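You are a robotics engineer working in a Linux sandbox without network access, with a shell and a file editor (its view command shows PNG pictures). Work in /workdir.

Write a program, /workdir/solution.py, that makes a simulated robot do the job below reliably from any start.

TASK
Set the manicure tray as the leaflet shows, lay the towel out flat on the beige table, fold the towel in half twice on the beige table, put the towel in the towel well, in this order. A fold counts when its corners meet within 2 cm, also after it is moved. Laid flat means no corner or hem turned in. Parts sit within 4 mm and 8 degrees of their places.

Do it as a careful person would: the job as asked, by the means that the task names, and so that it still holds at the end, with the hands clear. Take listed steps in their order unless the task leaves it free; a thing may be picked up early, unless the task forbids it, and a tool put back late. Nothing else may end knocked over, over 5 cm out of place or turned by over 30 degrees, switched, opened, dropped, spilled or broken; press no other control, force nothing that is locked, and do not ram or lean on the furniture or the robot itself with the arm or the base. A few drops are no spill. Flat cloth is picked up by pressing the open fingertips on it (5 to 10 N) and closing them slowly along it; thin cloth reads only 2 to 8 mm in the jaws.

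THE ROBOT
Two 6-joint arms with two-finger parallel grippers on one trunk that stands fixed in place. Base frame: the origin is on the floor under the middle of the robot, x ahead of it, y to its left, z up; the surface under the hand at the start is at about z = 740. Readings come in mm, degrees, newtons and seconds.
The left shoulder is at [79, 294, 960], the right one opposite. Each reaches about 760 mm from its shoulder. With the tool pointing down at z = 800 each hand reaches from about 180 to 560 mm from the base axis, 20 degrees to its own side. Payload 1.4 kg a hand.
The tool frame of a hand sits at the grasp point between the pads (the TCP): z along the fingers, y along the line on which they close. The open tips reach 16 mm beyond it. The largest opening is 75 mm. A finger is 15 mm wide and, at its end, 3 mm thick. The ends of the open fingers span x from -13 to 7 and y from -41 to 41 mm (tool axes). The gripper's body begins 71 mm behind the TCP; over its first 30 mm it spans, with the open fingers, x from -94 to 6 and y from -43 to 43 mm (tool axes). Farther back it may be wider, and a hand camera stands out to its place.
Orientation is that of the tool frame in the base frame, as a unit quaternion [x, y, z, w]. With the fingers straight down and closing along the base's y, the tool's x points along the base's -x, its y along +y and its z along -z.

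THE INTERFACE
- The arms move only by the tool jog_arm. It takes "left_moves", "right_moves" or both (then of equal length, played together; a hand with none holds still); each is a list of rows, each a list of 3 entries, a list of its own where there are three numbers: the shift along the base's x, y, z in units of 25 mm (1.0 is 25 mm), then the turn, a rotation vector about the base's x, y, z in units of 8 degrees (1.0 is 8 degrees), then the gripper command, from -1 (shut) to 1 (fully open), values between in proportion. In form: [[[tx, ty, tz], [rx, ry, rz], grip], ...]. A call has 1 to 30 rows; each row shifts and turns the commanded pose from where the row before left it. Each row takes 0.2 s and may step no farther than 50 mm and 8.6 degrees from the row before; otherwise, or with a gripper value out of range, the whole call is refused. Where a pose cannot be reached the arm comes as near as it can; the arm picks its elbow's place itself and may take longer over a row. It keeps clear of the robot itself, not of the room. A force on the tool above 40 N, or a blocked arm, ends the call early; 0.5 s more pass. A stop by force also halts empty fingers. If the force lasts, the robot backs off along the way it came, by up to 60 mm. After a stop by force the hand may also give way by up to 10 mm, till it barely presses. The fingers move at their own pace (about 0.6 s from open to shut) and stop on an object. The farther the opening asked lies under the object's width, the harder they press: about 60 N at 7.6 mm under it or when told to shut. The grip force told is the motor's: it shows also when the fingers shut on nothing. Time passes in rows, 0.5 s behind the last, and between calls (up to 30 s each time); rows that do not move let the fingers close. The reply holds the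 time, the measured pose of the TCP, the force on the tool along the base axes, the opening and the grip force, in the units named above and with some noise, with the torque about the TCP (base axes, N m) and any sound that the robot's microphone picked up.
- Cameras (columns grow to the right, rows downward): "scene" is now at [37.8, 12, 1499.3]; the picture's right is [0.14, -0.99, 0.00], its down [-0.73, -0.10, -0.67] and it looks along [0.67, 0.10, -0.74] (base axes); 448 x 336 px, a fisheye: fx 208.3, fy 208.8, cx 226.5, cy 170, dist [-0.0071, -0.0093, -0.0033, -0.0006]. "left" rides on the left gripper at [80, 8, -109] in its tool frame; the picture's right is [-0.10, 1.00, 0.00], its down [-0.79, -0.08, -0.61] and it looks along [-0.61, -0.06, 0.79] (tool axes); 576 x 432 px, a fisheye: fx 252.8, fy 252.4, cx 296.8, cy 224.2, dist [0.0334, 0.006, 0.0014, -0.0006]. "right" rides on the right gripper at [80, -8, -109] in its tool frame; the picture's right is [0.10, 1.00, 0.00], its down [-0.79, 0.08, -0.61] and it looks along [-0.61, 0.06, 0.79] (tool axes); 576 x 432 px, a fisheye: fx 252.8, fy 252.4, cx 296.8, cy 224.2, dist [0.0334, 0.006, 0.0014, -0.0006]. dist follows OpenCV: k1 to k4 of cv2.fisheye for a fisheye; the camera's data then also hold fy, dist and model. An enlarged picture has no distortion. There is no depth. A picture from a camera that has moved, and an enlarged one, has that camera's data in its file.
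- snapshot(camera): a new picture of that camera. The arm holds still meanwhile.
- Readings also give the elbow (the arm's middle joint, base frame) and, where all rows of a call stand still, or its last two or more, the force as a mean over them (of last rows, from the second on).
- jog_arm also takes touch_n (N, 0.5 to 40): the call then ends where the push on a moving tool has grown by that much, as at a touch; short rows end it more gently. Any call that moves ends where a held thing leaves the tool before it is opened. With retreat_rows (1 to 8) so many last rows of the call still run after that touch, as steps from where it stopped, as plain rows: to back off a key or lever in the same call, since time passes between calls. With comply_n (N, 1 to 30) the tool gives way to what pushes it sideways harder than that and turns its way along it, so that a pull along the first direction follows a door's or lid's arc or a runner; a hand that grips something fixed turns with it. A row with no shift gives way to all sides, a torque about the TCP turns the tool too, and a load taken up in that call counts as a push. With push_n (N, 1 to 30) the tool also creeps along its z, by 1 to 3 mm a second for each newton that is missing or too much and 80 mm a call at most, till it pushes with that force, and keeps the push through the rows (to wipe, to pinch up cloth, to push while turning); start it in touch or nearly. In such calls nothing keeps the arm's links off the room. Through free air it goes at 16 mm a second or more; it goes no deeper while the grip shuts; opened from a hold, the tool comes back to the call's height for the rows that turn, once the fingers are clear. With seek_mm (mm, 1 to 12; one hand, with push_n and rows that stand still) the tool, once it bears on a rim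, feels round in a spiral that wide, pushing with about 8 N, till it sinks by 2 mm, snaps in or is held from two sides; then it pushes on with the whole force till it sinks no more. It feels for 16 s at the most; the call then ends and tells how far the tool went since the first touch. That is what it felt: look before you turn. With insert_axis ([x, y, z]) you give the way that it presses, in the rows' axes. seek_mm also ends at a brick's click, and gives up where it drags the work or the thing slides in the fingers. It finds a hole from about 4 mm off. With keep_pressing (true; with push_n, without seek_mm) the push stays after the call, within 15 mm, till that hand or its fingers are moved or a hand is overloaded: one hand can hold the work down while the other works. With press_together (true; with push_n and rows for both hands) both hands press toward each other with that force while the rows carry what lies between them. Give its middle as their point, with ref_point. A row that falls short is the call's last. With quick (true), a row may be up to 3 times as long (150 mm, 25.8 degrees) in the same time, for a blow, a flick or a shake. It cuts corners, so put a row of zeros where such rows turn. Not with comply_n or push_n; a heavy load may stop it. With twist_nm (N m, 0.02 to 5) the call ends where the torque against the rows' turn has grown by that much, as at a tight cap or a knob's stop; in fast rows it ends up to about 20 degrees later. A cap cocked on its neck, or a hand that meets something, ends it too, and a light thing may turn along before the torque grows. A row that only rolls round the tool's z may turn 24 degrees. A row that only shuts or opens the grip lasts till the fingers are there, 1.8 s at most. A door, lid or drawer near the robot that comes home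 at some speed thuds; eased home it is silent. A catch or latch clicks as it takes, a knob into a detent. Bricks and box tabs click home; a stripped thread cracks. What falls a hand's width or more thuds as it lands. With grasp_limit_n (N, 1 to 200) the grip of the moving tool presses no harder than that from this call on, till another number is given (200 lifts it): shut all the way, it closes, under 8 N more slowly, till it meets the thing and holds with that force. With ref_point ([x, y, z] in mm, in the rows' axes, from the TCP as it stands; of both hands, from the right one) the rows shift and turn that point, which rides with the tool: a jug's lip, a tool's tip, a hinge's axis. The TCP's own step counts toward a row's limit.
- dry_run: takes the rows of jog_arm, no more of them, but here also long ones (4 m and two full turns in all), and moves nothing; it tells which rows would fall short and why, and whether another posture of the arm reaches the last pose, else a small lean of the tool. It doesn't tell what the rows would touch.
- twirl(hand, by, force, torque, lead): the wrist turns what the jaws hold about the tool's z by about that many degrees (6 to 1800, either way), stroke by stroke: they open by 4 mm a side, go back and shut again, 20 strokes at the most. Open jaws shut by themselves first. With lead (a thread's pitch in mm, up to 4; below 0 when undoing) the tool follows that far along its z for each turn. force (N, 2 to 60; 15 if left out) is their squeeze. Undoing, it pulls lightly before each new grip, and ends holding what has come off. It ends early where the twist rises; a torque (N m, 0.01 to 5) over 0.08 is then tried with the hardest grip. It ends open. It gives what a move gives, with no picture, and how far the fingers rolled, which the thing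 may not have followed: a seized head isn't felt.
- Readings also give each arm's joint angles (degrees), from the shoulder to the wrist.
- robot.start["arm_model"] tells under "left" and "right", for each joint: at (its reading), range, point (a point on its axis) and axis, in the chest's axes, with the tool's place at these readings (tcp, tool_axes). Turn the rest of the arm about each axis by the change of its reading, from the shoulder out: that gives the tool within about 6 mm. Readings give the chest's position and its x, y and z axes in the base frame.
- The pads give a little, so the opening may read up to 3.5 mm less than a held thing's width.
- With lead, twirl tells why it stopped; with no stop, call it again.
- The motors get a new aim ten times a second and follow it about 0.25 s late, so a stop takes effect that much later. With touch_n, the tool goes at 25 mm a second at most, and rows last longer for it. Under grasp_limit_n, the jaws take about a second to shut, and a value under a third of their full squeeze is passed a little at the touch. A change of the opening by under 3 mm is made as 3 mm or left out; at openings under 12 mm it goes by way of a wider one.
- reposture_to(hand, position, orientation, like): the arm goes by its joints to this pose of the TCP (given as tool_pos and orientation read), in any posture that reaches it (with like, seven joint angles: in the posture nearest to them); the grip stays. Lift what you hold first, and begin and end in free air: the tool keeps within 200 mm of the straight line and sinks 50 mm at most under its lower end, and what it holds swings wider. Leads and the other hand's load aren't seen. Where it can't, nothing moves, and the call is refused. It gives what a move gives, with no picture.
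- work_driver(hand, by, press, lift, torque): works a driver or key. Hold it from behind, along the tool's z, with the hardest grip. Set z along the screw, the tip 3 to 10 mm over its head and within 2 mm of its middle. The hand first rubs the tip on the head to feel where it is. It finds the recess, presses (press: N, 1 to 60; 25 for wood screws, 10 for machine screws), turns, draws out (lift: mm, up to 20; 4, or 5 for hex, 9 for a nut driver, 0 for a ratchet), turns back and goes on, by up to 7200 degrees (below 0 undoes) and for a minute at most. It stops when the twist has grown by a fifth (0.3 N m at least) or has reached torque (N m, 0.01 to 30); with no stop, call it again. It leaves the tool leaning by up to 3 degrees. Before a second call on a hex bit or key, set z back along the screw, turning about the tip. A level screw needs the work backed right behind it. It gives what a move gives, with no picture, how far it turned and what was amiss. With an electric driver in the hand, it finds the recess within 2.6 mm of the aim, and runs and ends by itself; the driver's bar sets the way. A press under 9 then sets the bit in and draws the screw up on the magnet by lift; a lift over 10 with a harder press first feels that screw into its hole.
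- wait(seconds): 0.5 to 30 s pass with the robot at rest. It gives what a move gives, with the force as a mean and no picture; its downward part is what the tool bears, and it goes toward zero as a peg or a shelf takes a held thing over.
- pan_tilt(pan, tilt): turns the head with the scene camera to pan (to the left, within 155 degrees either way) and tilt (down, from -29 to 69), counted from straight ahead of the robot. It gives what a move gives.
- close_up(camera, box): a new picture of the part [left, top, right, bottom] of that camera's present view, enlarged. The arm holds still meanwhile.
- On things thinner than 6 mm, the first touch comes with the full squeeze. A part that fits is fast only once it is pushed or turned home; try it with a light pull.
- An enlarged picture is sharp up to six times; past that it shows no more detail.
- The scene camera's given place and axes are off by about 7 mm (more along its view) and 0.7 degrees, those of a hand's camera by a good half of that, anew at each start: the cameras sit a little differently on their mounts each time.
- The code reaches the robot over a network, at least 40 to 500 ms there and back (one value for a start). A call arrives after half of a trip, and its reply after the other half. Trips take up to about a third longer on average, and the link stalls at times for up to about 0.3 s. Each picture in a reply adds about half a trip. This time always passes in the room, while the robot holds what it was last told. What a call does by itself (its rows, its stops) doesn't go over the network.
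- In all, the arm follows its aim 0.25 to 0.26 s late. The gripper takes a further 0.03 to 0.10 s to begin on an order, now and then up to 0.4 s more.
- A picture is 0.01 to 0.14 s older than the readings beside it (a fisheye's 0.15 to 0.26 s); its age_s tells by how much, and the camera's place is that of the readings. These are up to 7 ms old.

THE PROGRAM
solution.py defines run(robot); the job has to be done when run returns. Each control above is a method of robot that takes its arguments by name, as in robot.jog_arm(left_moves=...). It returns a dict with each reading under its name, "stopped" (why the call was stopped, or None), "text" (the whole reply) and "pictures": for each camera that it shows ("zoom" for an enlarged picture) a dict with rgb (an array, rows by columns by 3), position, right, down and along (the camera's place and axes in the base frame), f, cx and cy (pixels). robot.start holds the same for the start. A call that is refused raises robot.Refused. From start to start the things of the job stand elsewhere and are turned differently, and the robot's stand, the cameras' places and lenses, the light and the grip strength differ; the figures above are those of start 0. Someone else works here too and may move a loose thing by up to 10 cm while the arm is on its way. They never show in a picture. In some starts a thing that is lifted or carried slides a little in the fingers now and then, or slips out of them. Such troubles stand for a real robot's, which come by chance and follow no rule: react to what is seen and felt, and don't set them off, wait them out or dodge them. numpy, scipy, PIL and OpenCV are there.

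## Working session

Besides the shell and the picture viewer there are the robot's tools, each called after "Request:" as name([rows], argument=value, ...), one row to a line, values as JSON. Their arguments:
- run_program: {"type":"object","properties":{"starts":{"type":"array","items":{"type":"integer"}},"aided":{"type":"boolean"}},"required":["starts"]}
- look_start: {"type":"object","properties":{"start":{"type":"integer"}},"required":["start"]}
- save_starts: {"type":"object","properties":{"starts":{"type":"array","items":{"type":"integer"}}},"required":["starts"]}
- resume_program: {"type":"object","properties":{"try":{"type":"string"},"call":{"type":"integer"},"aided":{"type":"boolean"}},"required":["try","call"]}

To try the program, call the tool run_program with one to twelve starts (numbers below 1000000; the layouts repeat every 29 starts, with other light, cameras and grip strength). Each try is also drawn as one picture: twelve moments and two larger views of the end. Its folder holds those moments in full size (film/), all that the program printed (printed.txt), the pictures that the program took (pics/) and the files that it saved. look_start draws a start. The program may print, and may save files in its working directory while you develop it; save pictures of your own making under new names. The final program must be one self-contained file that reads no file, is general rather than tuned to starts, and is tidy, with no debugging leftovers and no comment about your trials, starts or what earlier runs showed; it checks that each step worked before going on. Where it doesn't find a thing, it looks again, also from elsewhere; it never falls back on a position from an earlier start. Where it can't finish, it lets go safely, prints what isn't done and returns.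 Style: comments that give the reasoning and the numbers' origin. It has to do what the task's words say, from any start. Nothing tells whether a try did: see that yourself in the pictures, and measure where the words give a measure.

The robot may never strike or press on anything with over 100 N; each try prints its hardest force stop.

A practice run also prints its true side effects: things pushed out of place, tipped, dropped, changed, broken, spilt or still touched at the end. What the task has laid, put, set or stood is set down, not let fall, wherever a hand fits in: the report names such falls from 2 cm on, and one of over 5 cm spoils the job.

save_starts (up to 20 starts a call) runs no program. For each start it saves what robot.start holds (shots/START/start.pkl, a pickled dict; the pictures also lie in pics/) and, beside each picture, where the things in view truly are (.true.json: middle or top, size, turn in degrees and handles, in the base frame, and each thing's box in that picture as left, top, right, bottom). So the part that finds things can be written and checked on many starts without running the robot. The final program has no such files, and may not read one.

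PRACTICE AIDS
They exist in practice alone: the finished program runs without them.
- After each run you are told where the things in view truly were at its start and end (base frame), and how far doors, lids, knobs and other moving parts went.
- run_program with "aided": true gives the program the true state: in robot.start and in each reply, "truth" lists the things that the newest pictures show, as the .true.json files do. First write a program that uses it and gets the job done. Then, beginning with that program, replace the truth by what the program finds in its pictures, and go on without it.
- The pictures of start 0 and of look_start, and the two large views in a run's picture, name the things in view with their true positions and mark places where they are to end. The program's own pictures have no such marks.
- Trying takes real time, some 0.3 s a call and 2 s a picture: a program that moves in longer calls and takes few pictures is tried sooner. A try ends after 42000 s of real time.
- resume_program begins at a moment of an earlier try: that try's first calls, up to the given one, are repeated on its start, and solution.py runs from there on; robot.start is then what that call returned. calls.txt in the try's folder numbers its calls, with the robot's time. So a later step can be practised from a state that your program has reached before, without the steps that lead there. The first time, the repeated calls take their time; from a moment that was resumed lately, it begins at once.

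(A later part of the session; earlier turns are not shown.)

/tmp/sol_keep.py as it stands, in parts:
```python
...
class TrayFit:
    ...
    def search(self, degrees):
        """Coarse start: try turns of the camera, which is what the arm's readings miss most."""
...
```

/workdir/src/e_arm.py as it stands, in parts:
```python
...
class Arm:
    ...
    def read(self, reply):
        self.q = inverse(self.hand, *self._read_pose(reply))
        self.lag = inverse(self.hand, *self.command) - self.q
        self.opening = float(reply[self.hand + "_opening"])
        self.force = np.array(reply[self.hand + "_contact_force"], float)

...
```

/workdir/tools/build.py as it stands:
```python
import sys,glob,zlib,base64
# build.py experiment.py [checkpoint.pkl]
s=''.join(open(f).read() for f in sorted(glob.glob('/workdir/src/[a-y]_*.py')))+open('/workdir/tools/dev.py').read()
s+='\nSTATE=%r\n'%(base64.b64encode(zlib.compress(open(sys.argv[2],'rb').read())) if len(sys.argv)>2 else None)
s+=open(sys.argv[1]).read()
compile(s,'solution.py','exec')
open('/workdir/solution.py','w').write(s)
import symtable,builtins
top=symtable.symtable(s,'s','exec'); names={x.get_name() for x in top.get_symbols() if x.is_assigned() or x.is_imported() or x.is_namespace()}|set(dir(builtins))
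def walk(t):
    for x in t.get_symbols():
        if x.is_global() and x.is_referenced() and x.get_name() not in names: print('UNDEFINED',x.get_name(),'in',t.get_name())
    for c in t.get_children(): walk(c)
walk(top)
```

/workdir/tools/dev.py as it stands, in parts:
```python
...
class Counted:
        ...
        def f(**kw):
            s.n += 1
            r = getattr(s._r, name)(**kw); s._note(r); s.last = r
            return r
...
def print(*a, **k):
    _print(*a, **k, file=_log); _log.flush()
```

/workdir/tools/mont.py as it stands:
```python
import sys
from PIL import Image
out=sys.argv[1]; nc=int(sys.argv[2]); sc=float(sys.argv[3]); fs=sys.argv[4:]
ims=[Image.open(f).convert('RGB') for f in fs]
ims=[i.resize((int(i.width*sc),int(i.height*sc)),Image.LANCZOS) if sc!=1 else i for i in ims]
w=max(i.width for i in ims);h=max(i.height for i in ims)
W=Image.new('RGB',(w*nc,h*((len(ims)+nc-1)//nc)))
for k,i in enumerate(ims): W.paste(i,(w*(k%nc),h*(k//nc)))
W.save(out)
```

View /workdir/v/m.png

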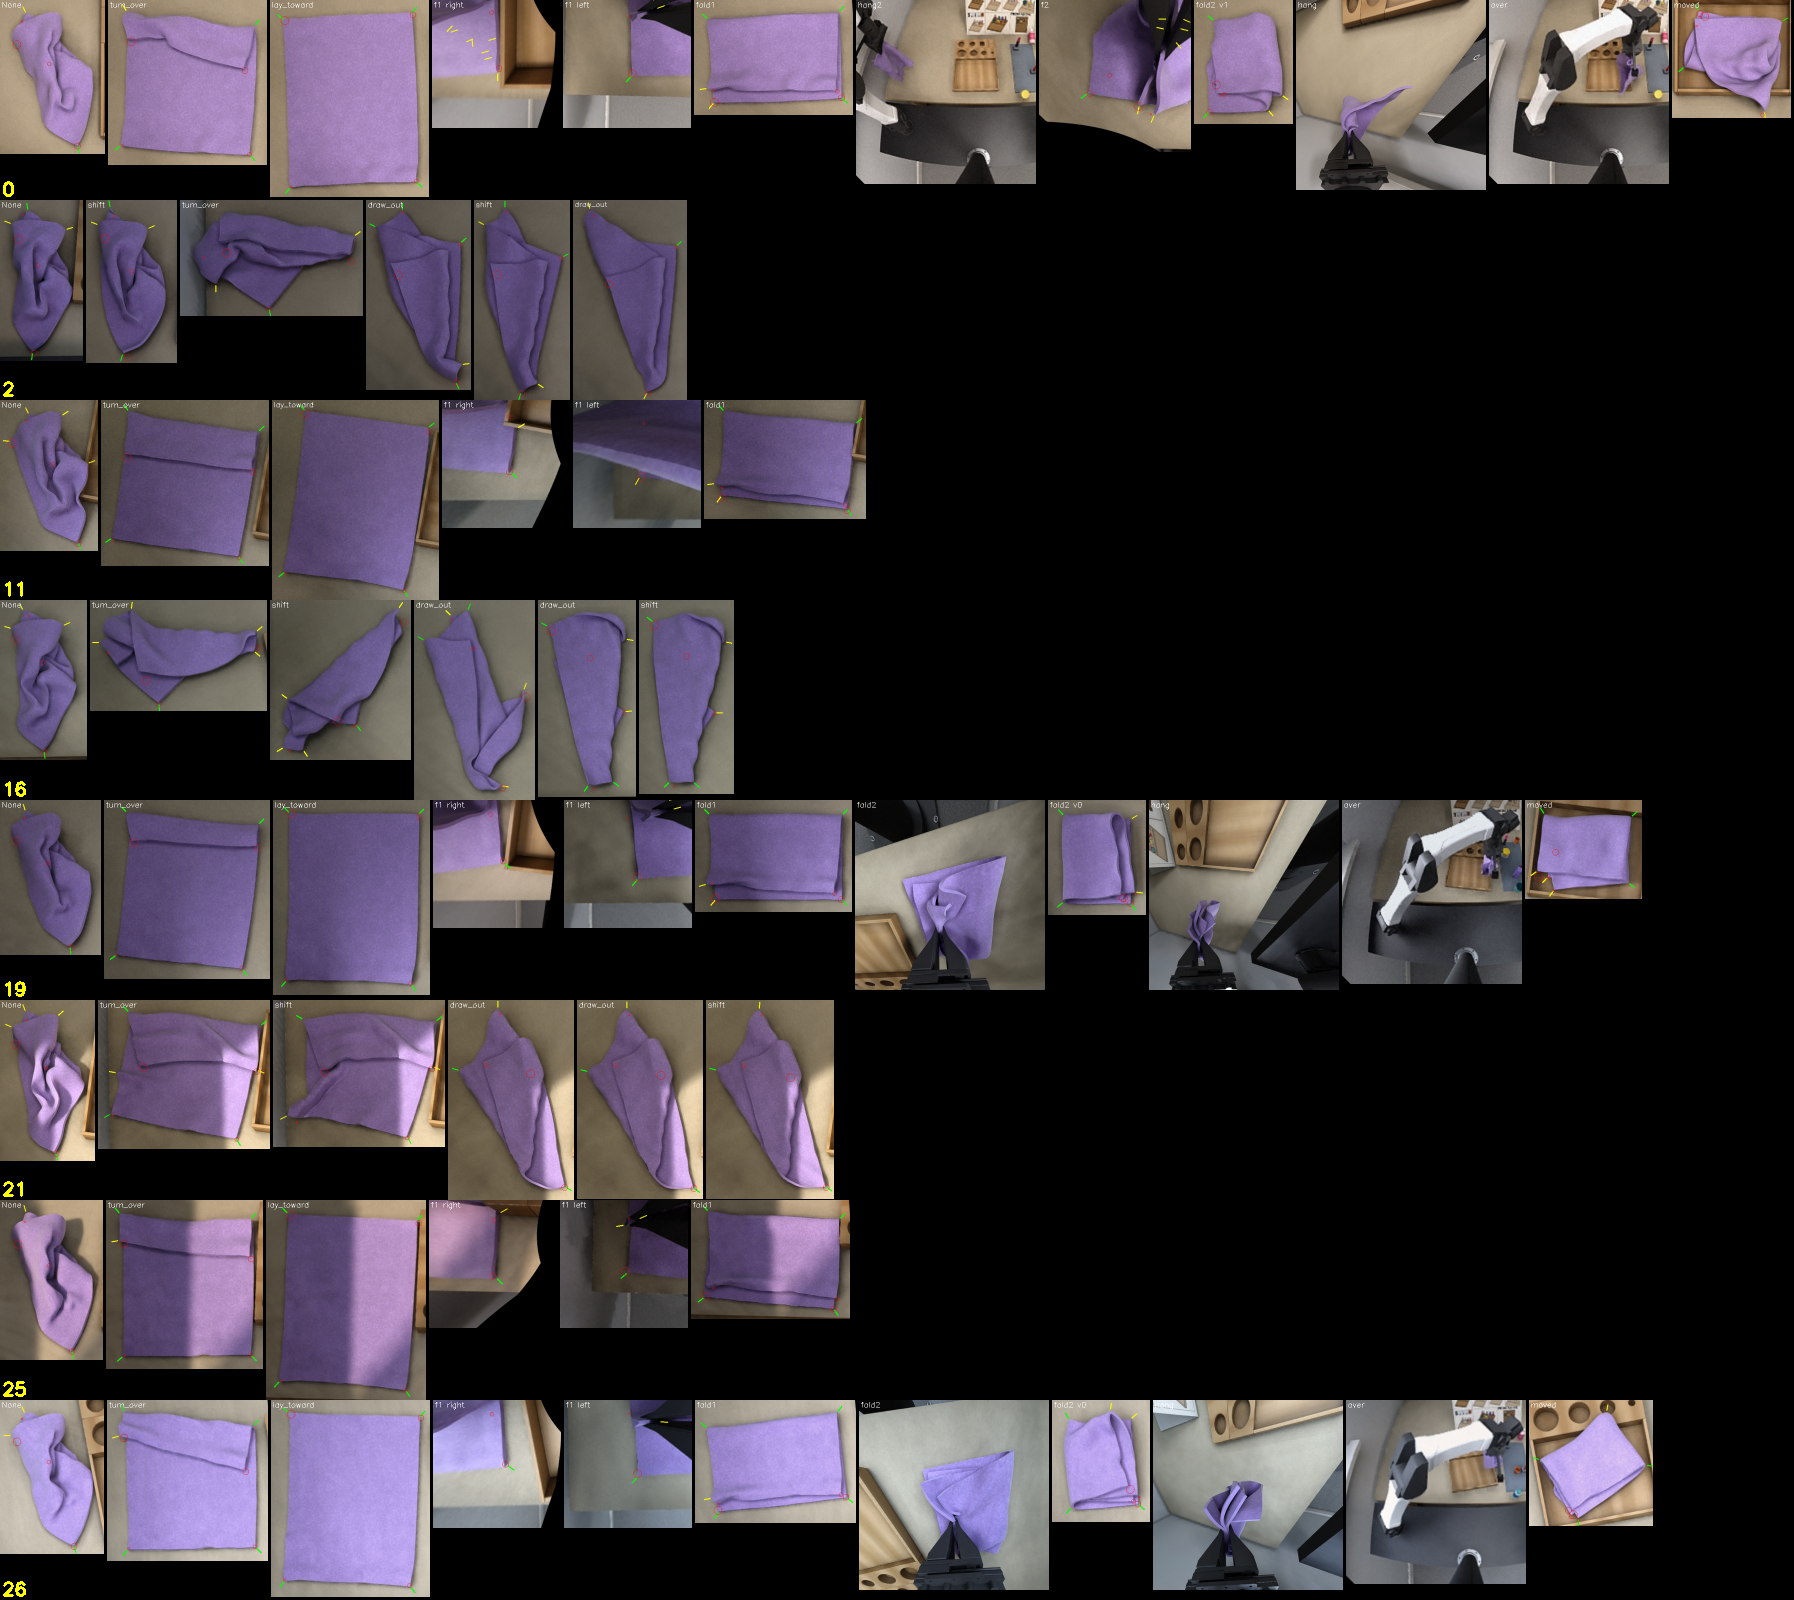

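```bash
cd /workdir && python tools/mont.py v/m.png 5 0.95 runs/028_start19/t06.png runs/028_start19/t07.png runs/028_start19/t08.png runs/028_start19/t09.png runs/028_start19/t11.png runs/028_start26/t06.png runs/028_start26/t07.png runs/028_start26/t08.png runs/028_start26/t09.png runs/028_start26/t11.png; grep -h -E 'fold1|fold2|moved' runs/028_start{19,26}/log.txt | cut -c1-150; ls runs/028_start19/film | head -20
```

```text
fold1 call 89 t 260 [[277, 394, 748], [257, 149, 750], [245, 136, 743], [248, 387, 743]] open 0.52 top 764.0 sides [245  19 251  30] area 450
fold2 v0 call 102 t 293 [[263, 137, 757], [252, 162, 749], [245, 148, 743], [256, 162, 770]] open 0.27 top 794.0 sides [28 16 32 29] area 246
moved call 124 t 350 [[299, 55, 749], [324, 66, 749], [376, 51, 749], [328, 85, 767]] open 0.27 top 779.0 sides [27 54 61 45] area 244
fold1 call 96 t 254 [[252, 414, 750], [270, 168, 749], [266, 158, 743], [239, 415, 743]] open 0.52 top 766.0 sides [246  12 258  14] area 450
fold2 v0 call 111 t 290 [[275, 166, 760], [267, 178, 749], [261, 169, 743], [291, 184, 763]] open 0.27 top 797.0 sides [18 12 39 24] area 245
moved call 132 t 344 [[278, 25, 758], [286, 39, 751], [299, 44, 749], [290, 35, 771]] open 0.26 top 784.0 sides [17 14 25 20] area 240
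00_0s.png
01_21s.png
02_43s.png
03_71s.png
04_93s.png
05_119s.png
06_154s.png
07_186s.png
08_227s.png
09_276s.png
10_310s.png
11_352s.png
```

View /workdir/v/m.png

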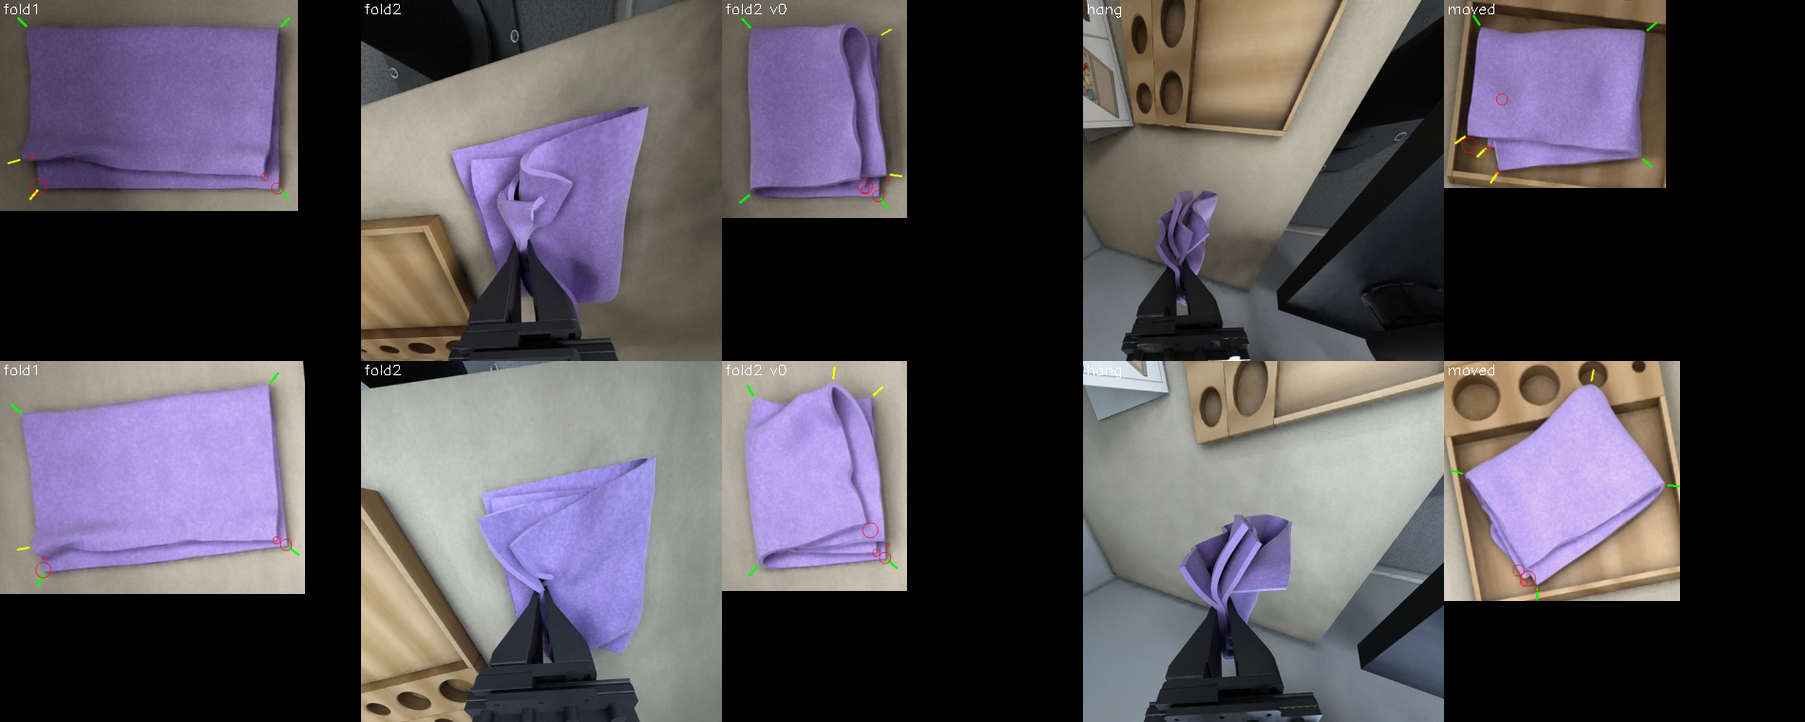

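```bash
cd /workdir && python - <<'E'
import re,glob,numpy as np,ast
for d in sorted(glob.glob('runs/028_*')):
    L=open(d+'/log.txt').read()
    m=re.search(r'before (\[\[.*?\]\])',L); f=re.search(r'fold1 call (\d+) t \d+ (\[\[.*?\]\])',L)
    if not f: continue
    b=np.array(ast.literal_eval(m.group(1)),float); c=np.array(ast.literal_eval(f.group(2)),float)
    e=b[3,:2]-b[2,:2]; w=np.linalg.norm(e); e/=w; n=np.array([e[1],-e[0]]); A=np.array([n,e])
    print(d[-7:],'w %.0f'%w,'top-oldbottom R',(A@(c[1,:2]-b[2,:2])).round(),'L',(A@(c[0,:2]-b[3,:2])).round(),'bottom moved R',(A@(c[2,:2]-b[2,:2])).round(),'L',(A@(c[3,:2]-b[3,:2])).round(),re.findall(r'lay_toward call (\d+)',L),f.group(1))
E
sed -n 58,92p runs/028_start19/calls.txt | cut -c1-110; ls runs/028_start19
```

```text
_start0 w 256 top-oldbottom R [11. 14.] L [22.  4.] bottom moved R [-2.  6.] L [-2.  4.] ['63'] 93
start11 w 256 top-oldbottom R [-8.  5.] L [ 2. -3.] bottom moved R [-17.   0.] L [-18.  -5.] ['61'] 92
start19 w 256 top-oldbottom R [-19.  26.] L [25. 11.] bottom moved R [-33.  14.] L [-4.  7.] ['60'] 89
start25 w 259 top-oldbottom R [ 9. -4.] L [ 13. -15.] bottom moved R [-11.   1.] L [-5. -0.] ['71'] 101
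start26 w 259 top-oldbottom R [-4. 11.] L [-6. -1.] bottom moved R [-9.  2.] L [-19.   1.] ['66'] 96
58 175.4 s jog_arm
59 175.9 s snapshot
60 176.8 s close_up
61 178.5 s dry_run
62 184.5 s jog_arm
63 186.3 s jog_arm
64 187.7 s jog_arm
65 193.6 s jog_arm
66 194.2 s dry_run
67 200.6 s jog_arm
68 202.6 s jog_arm
69 204.1 s jog_arm
70 214.1 s jog_arm
71 214.7 s dry_run
72 217.3 s jog_arm
73 219.0 s dry_run
74 224.5 s jog_arm
75 227.4 s dry_run
76 232.4 s jog_arm
77 237.4 s jog_arm
78 238.0 s snapshot
79 238.7 s snapshot
80 239.5 s snapshot
81 240.8 s dry_run
82 244.8 s jog_arm
83 248.3 s jog_arm
84 248.8 s dry_run
85 255.0 s jog_arm
86 255.4 s dry_run
87 260.6 s jog_arm
88 261.1 s snapshot
89 262.1 s close_up
90 263.0 s dry_run
91 267.8 s jog_arm
92 269.8 s jog_arm
calls.txt
ck_102.pkl
ck_124.pkl
ck_35.pkl
ck_60.pkl
ck_89.pkl
ck_9.pkl
film
film.png
log.txt
pics
printed.txt
solution.py
t01.pkl
t01.png
t02.pkl
t02.png
t03.pkl
t03.png
t04.pkl
t04.png
t05.pkl
t05.png
t06.pkl
t06.png
t07.png
t08.pkl
t08.png
t09.png
t10.png
t11.pkl
t11.png
```

```bash
cd /workdir && ls && wc -l src/*.py tools/*.py exp19.py && cat b.sh
```

```text
b.sh
exp1.py
exp10.py
exp11.py
exp12.py
exp13.py
exp14.py
exp15.py
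exp16.py
exp17.py
exp18.py
exp19.py
exp2.py
exp3.py
exp4.py
exp5.py
exp6.py
exp7.py
exp8.py
exp9.py
pics
runs
s.sh
shots
solution.py
src
st.sh
start0
tools
v
   112 src/a_geom.py
    49 src/b_cam.py
    61 src/c_edges.py
   127 src/d_tray.py
   278 src/e_arm.py
   192 src/f_room.py
   241 src/g_rig.py
   257 src/m_cloth.py
   299 src/n_towel.py
    14 tools/build.py
     9 tools/ck.py
    17 tools/common.py
    57 tools/dev.py
    84 tools/devcloth.py
    18 tools/kin0.py
     9 tools/ls.py
    29 tools/mock.py
     9 tools/mont.py
    27 tools/plan_test.py
    10 tools/rows.py
    17 tools/t1.py
    15 tools/t10.py
    32 tools/t11.py
    23 tools/t12.py
    21 tools/t13.py
    14 tools/t14.py
    17 tools/t2.py
    11 tools/t3.py
    16 tools/t4.py
    17 tools/t5.py
    39 tools/t6.py
    33 tools/t7.py
    22 tools/t8.py
    10 tools/t9.py
    51 exp19.py
  2237 total
#!/bin/bash
cd /workdir; python - > /tmp/cals.py <<'E'
import glob,pickle,numpy as np
L=lambda x: x.tolist() if isinstance(x,np.ndarray) else [L(y) for y in x] if isinstance(x,(list,tuple)) else x
d={f.split('start')[1].split('/')[0]:L(pickle.load(open(f,'rb'))) for f in sorted(glob.glob('runs/*/cal.pkl'))}
print('CALS=%r'%list(d.values()))
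E
cat /tmp/cals.py tools/devcloth.py $1 > /tmp/e.py; python tools/build.py /tmp/e.py $2
```

```bash
cd /workdir && cat src/a_geom.py src/b_cam.py src/c_edges.py src/d_tray.py
```

```text
import contextlib
import math
import re
import time

import cv2
import numpy as np
from scipy import ndimage, optimize, spatial
from scipy.sparse import csgraph
from scipy.spatial.transform import Rotation

TABLE_Z = 740.0
UP = np.array([0.0, 0.0, 1.0])
DOWN_TOOL = np.diag([-1.0, 1.0, -1.0])      # fingers down, closing along the base's y


def unit(v):
    v = np.asarray(v, float)
    return v / (np.linalg.norm(v) + 1e-12)


def rot(vec):
    """Rotation matrix of a rotation vector in radians."""
    return cv2.Rodrigues(np.asarray(vec, float).reshape(3, 1))[0]


def rotvec(R):
    return Rotation.from_matrix(R).as_rotvec()


def about(axis, deg):
    """Rotation matrices about a base axis, for one angle or an array of them."""
    c, s = np.cos(np.radians(deg)), np.sin(np.radians(deg))
    R, i, j = np.zeros(np.shape(deg) + (3, 3)), (axis + 1) % 3, (axis + 2) % 3
    R[..., axis, axis], R[..., i, i], R[..., j, j], R[..., j, i], R[..., i, j] = 1.0, c, c, s, -s
    return R


def rx(deg):
    return about(0, deg)


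def ry(deg):
    return about(1, deg)


def rz(deg):
    return about(2, deg)


def combinations(*values):
    """Every combination of the given values, as one array for each."""
    return [grid.ravel() for grid in np.meshgrid(*values, indexing="ij")]


def wrap(deg, period=360.0):
    return (deg + period / 2) % period - period / 2


def tool_R(yaw=0.0, pitch=0.0, roll=0.0):
    """Tool axes: fingers down, tipped outward by pitch and sideways by roll, then turned by yaw."""
    return rz(yaw) @ ry(np.negative(pitch)) @ rx(roll) @ DOWN_TOOL


# Link lengths and joint ranges are those of robot.start["arm_model"], moved to
# the posture in which the upper arm stands upright and the tool points down.
SIDE = {"left": 1.0, "right": -1.0}
UPPER_ARM = 264.0
FOREARM = np.array([245.0, 0.0, 60.0])
WRIST_DROP = 74.0
TCP_FROM_WRIST = np.array([44.0, 0.0, 166.3])
JOINT_LOW = np.array([-148.0, -88.0, -88.0, -178.0, -88.0, -118.0])
JOINT_HIGH = np.array([148.0, 118.0, 85.0, -2.0, 88.0, 118.0])


def forward(hand, q, links=False):
    """The tool's place and axes at six angles about the base's own axes (or at many such sets)."""
    R = rz(q[..., 0])
    shoulder = np.array([60.0, 300.0 * SIDE[hand], 960.0]) + R[..., 0] * 20.0
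    R = R @ ry(q[..., 1])
    elbow = shoulder + R[..., 2] * UPPER_ARM
    R = R @ ry(q[..., 2])
    pitch_joint = elbow + R @ FOREARM
    R = R @ ry(q[..., 3])
    wrist, outward = pitch_joint - R[..., 2] * WRIST_DROP, R[..., 0]
    R = R @ rx(q[..., 4]) @ rz(q[..., 5]) @ DOWN_TOOL
    p = wrist + R @ TCP_FROM_WRIST
    return (p, R, (shoulder, elbow, pitch_joint, wrist, outward)) if links else (p, R)


def inverse(hand, p, R):
    """Joint angles (elbow up) for tool poses. One out of reach gives a straight elbow."""
    w = p - R @ TCP_FROM_WRIST - np.array([60.0, 300.0 * SIDE[hand], 960.0])
    q1 = np.arctan2(w[..., 1], w[..., 0])
    M = rz(-np.degrees(q1)) @ R @ DOWN_TOOL
    q5 = np.arcsin(np.clip(-M[..., 1, 2], -1, 1))
    pitch = np.arctan2(M[..., 0, 2], M[..., 2, 2])
    q6 = np.arctan2(M[..., 1, 0], M[..., 1, 1])
    r = np.hypot(w[..., 0], w[..., 1]) - 20.0 + WRIST_DROP * np.sin(pitch)
    z = w[..., 2] + WRIST_DROP * np.cos(pitch)
    fore = math.hypot(FOREARM[0], FOREARM[2])
    c = np.clip((r * r + z * z - UPPER_ARM ** 2 - fore ** 2) / (2 * UPPER_ARM * fore), -1, 1)
    bend = np.arccos(c)
    q2 = np.arctan2(r, z) - np.arctan2(fore * np.sin(bend), UPPER_ARM + fore * c)
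    q3 = bend - math.atan2(FOREARM[0], FOREARM[2])
    return np.degrees(np.stack([q1, q2, q3, pitch - q2 - q3, q5, q6], -1))


def joint_margin(q):
    """Degrees to the nearest joint limit; a nearly straight elbow counts as one."""
    bend = q[..., 2] + math.degrees(math.atan2(FOREARM[0], FOREARM[2]))
    return np.minimum(np.minimum(q - JOINT_LOW, JOINT_HIGH - q).min(-1), (bend - 14.0) / 2)


class View:
    """One picture with its camera: maps between pixels and the base frame."""

    def __init__(self, pic):
        self.rgb = np.asarray(pic["rgb"])
        self.p = np.array(pic["position"], float)
        u, _, vt = np.linalg.svd(np.column_stack([pic["right"], pic["down"], pic["along"]]))
        self.R = u @ vt
        self.f = np.array([pic["f"], pic.get("fy", pic["f"])], float)
        self.c = np.array([pic["cx"], pic["cy"]], float)
        self.dist = np.array(pic["dist"], float) if pic.get("model") == "fisheye" else None

    def _bend(self, theta):
        t2, k = theta * theta, self.dist
        return theta * (1 + t2 * (k[0] + t2 * (k[1] + t2 * (k[2] + t2 * k[3]))))

    def pixels(self, X):
        """Pixels of points given in the camera's own axes."""
        if self.dist is None:
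            return X[..., :2] / np.maximum(X[..., 2:], 1e-3) * self.f + self.c
        r = np.hypot(X[..., 0], X[..., 1]) + 1e-9
        theta = np.minimum(np.arctan2(r, X[..., 2]), 1.6)
        return X[..., :2] * (self._bend(theta) / r)[..., None] * self.f + self.c

    def project(self, P):
        return self.pixels((np.asarray(P, float) - self.p) @ self.R)

    def own_rays(self, px):
        m = (np.asarray(px, float) - self.c) / self.f
        r = np.linalg.norm(m, axis=-1, keepdims=True) + 1e-9
        theta = np.arctan(r) if self.dist is None else r.copy()
        if self.dist is not None:
            for _ in range(8):
                theta = np.minimum(theta + r - self._bend(theta), 1.6)
        return np.concatenate([m / r * np.sin(theta), np.cos(theta)], -1)

    def rays(self, px):
        return self.own_rays(px) @ self.R.T

    def on_plane(self, px, z):
        d = self.rays(px)
        return self.p + d * ((z - self.p[2]) / np.minimum(d[..., 2], -1e-3))[..., None]

    def inside(self, px, border=2):
        h, w = self.rgb.shape[:2]
        return ((px[..., 0] >= border) & (px[..., 0] <= w - 1 - border)
                & (px[..., 1] >= border) & (px[..., 1] <= h - 1 - border))


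def log_colour(rgb):
    """In log colour a change of light or of colour cast is only an offset."""
    return np.log(np.asarray(rgb, np.float32) + 6.0)


def sample(image, px):
    px = np.asarray(px, np.float32)
    flat = px.reshape(-1, 2)
    pad = -len(flat) % 256                     # cv2.remap takes no very long rows
    grid = np.vstack([flat, np.zeros((pad, 2), np.float32)]).reshape(-1, 256, 2)
    out = cv2.remap(image, grid, None, cv2.INTER_LINEAR, borderMode=cv2.BORDER_REPLICATE)
    return out.reshape(len(flat) + pad, -1)[:len(flat)].reshape(px.shape[:-1] + image.shape[2:])


def edge_normals(view, X, along, out):
    """Pixels and outward unit normals of edge points (all in the camera's axes)."""
    px = view.pixels(X)
    t = view.pixels(X + 0.3 * along) - px
    n = np.stack([t[:, 1], -t[:, 0]], 1)
    n /= np.linalg.norm(n, axis=1, keepdims=True) + 1e-9
    side = ((view.pixels(X + 0.3 * out) - px) * n).sum(1)
    return px, n * np.where(side < 0, -1, 1)[:, None]


def profiles(image, px, n, reach, step=0.5):
    """Colour along each normal, averaged over three lines side by side."""
    s = np.arange(-reach, reach + 0.01, step)
    t = np.stack([-n[:, 1], n[:, 0]], 1)
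    line = px[:, None] + s[None, :, None] * n[:, None]
    return s, sum(sample(image, line + k * t[:, None]) for k in (-1.0, 0.0, 1.0)) / 3


def best_peaks(s, score):
    """Place (finer than a step) and height of each row's highest inner peak."""
    peak = (score[:, 1:-1] >= score[:, :-2]) & (score[:, 1:-1] > score[:, 2:])
    k = np.where(peak, score[:, 1:-1], -1).argmax(1) + 1
    i = np.arange(len(k))
    a, b, c = score[i, k - 1], score[i, k], score[i, k + 1]
    shift = np.clip(0.5 * (a - c) / np.minimum(a - 2 * b + c, -1e-9), -0.5, 0.5)
    return s[k] + shift * (s[1] - s[0]), np.where(peak[i, k - 1], b, 0.0)


def robust_step(J, r, w, prior_info, prior_off, scale):
    """Gauss-Newton step with Cauchy weights, so that stray edges count little."""
    d = np.zeros(J.shape[1])
    for k in range(6):
        e = r - J @ d
        c = scale * (2.0 if k < 2 else 1.0)
        ww = w / (1 + (e / c) ** 2) ** 2
        H = J.T @ (J * ww[:, None])
        d = np.linalg.solve(H + prior_info, J.T @ (ww * r) - prior_info @ prior_off)
    return d, H, r - J @ d


def pose_jacobian(view, X, n, centre):
    """Change of the edges along their normals for a small shift and a turn about centre."""
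    px = view.pixels(X)
    g = np.stack([((view.pixels(X + 0.05 * e) - px) * n).sum(1) / 0.05 for e in np.eye(3)], 1)
    return np.hstack([g, np.cross(X - centre, g)])


# The tray in its own axes (origin on the table under its middle, the holes
# toward +y), measured in rectified close-ups: x, y, half width, half length
# (None for a round hole). Which part goes where is the leaflet's "from above".
TRAY_HALF = np.array([115.0, 155.0])
TRAY_TOP, TRAY_FLOOR = 24.0, 6.0
WELL_CENTRE, WELL_HALF = np.array([0.0, -62.0]), np.array([109.0, 87.0])
HOLES = {
    "lotion": (-82.0, 122.0, 19.0, None), "cleanser": (-18.0, 122.0, 16.0, None),
    "block": (38.0, 122.0, 13.7, 13.7), "file": (90.0, 122.0, 9.2, 3.2),
    "cup": (-76.0, 60.0, 24.5, None), "jar": (-10.0, 60.0, 21.0, None),
    "pot": (46.0, 60.0, 14.8, None), "pusher": (94.0, 60.0, 7.0, None)}


def outline(x, y, a, b, gap=4.0):
    """Points on a circle or a rectangle, with their outward directions."""
    if b is None:
        t = np.linspace(0, 2 * np.pi, int(2 * np.pi * a / gap) + 6, endpoint=False)
        n = np.stack([np.cos(t), np.sin(t)], 1)
        return np.array([x, y]) + a * n, n
    pts, out = [], []
    for nx, ny in ((1, 0), (-1, 0), (0, 1), (0, -1)):
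        half = b if nx else a
        k = int(2 * half / gap) + 1
        s = (np.arange(k) + 0.5) / k * 2 * (half - 1) - (half - 1)
        pts.append(np.array([x + nx * a, y + ny * b]) + s[:, None] * [abs(ny), abs(nx)])
        out.append(np.tile([nx, ny], (k, 1)))
    return np.vstack(pts), np.vstack(out).astype(float)


def tray_edges(eye, filled=()):
    """Edge points of the tray seen from eye (tray axes), outward directions, and
    whether each is on the outside (wood against table) or a rim (dark against lit)."""
    shapes = [outline(*h) for name, h in HOLES.items() if name not in filled]
    shapes.append(outline(*WELL_CENTRE, *WELL_HALF, gap=8.0))
    rims = sum(len(p) for p, _ in shapes)
    shapes.append(outline(0.0, 0.0, *TRAY_HALF, gap=8.0))
    p, n = np.vstack([p for p, _ in shapes]), np.vstack([n for _, n in shapes])
    outside = np.arange(len(p)) >= rims
    wall_in_view = outside & (((eye[:2] - p) * n).sum(1) > 0)
    return np.c_[p, np.where(wall_in_view, 0.0, TRAY_TOP)], np.c_[n, np.zeros(len(n))], outside


def warmth(log_rgb):
    return log_rgb[..., 0] - log_rgb[..., 2]


class TrayFit:
    """Pose of the tray in a camera's axes (X = R @ P + t), fitted to its edges."""

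    def __init__(self, view, R, t, filled=()):
        self.view, self.R, self.t, self.filled = view, R, t, filled
        self.image = cv2.GaussianBlur(log_colour(view.rgb), (0, 0), 0.6)
        top = np.array([[x, y, TRAY_TOP] for x in range(-100, 101, 10) for y in (-110, -60, -10, 92)])
        px = view.pixels(top @ R.T + t)
        colours = sample(self.image, px[view.inside(px)]) if view.inside(px).any() else np.zeros((1, 3))
        self.wood = np.percentile(warmth(colours), 70)
        self.share, self.count, self.info, self.rms = 0.0, 0, np.zeros((6, 6)), 9.0

    def _edges(self):
        P, N, outside = tray_edges(-self.R.T @ self.t, self.filled)
        X = P @ self.R.T + self.t
        px, n = edge_normals(self.view, X, np.cross(N, UP) @ self.R.T, N @ self.R.T)
        ok = self.view.inside(px, 4) & (X[:, 2] > 0.45 * np.linalg.norm(X, axis=1))
        return P[ok], X[ok], px[ok], n[ok], outside[ok]

    def _scores(self, px, n, outside, reach, width=2):
        s, c = profiles(self.image, px, n, reach + width * 0.5 + 0.5)
        inner, outer = c[:, :-2 * width], c[:, 2 * width:]
        d = outer - inner
        wood_in = warmth(inner) > self.wood - 0.27
        wood_out = warmth(outer) > self.wood - 0.27
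        lit = outer.mean(2) > 3.6
        # Steps of plain brightness: those of its logarithm peak on an edge's dark side.
        light = np.exp(c.mean(2))
        step = (light[:, 2 * width:] - light[:, :-2 * width]) / light.mean(1, keepdims=True)
        rim = step * (wood_in & wood_out & lit)
        side = np.minimum(-1.5 * warmth(d), 1.0) * (wood_in & lit & (np.abs(outer[..., 1] - outer[..., 0] + 0.1) < 0.25))
        return s[width:-width], np.where(outside[:, None], side, rim), wood_in | wood_out

    def search(self, degrees):
        """Coarse start: try turns of the camera, which is what the arm's readings miss most."""
        P, X, px, n, outside = self._edges()
        if len(P) < 30:
            return self
        blur = cv2.GaussianBlur(self.image, (0, 0), 2.0 * self.view.f[0] / 250)
        wood = cv2.erode((warmth(self.image) > self.wood - 0.45).astype(np.float32), np.ones((5, 5)))
        maps = [blur.mean(2), -1.5 * warmth(blur)]
        grad = [np.dstack([cv2.Sobel(m, cv2.CV_32F, 1, 0), cv2.Sobel(m, cv2.CV_32F, 0, 1)]) for m in maps]
        grad[0] *= wood[..., None]
        steps = np.arange(-degrees, degrees + 0.1, 0.75)
        best = -1e9
        for roll in np.arange(-degrees, degrees + 0.1, 2.0):
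            turns = np.array([rz(roll) @ rx(a) @ ry(b) for a in steps for b in steps])
            q = self.view.pixels(np.einsum("kij,nj->kni", turns, X[::2]))
            g = np.where(outside[::2, None], sample(grad[1], q), sample(grad[0], q))
            score = (np.clip((g * n[::2]).sum(2), -0.1, 0.4) * self.view.inside(q)).sum(1)
            if score.max() > best:
                best, turn = score.max(), turns[score.argmax()]
        self.R, self.t = turn @ self.R, turn @ self.t
        return self

    def refine(self, reaches=(9, 6, 4, 3, 2, 2)):
        # The prior is weak (30 mm, 6 degrees); it only holds what the edges leave open.
        prior = np.diag([1 / 30.0 ** 2] * 3 + [1 / 0.1 ** 2] * 3)
        moved = np.zeros(6)
        for reach in reaches:
            P, X, px, n, outside = self._edges()
            if len(P) < 30:
                return self
            s, score, woody = self._scores(px, n, outside, reach)
            off, strength = best_peaks(s, score * np.exp(-0.3 * (s / reach) ** 2))
            ok = strength > 0.07
            if ok.sum() < 25:
                return self
            J = pose_jacobian(self.view, X, n, np.zeros(3))
            w = np.clip(strength[ok] / 0.25, 0, 1) * np.where(outside[ok], 0.5, 1.0)
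            d, H, e = robust_step(J[ok], off[ok], w, prior, moved, max(1.0, reach / 2))
            moved += d
            self.R, self.t = rot(d[3:]) @ self.R, rot(d[3:]) @ self.t + d[:3]
        good = np.abs(e) < 1.0
        self.count, self.info = int(good.sum()), H
        self.share = self.count / max(1, woody.any(1).sum())
        self.rms = float(np.sqrt(np.mean(e[good] ** 2))) if good.any() else 9.0
        self.found = (P[ok], px[ok] + off[ok, None] * n[ok], n[ok], e, outside[ok])
        return self
```

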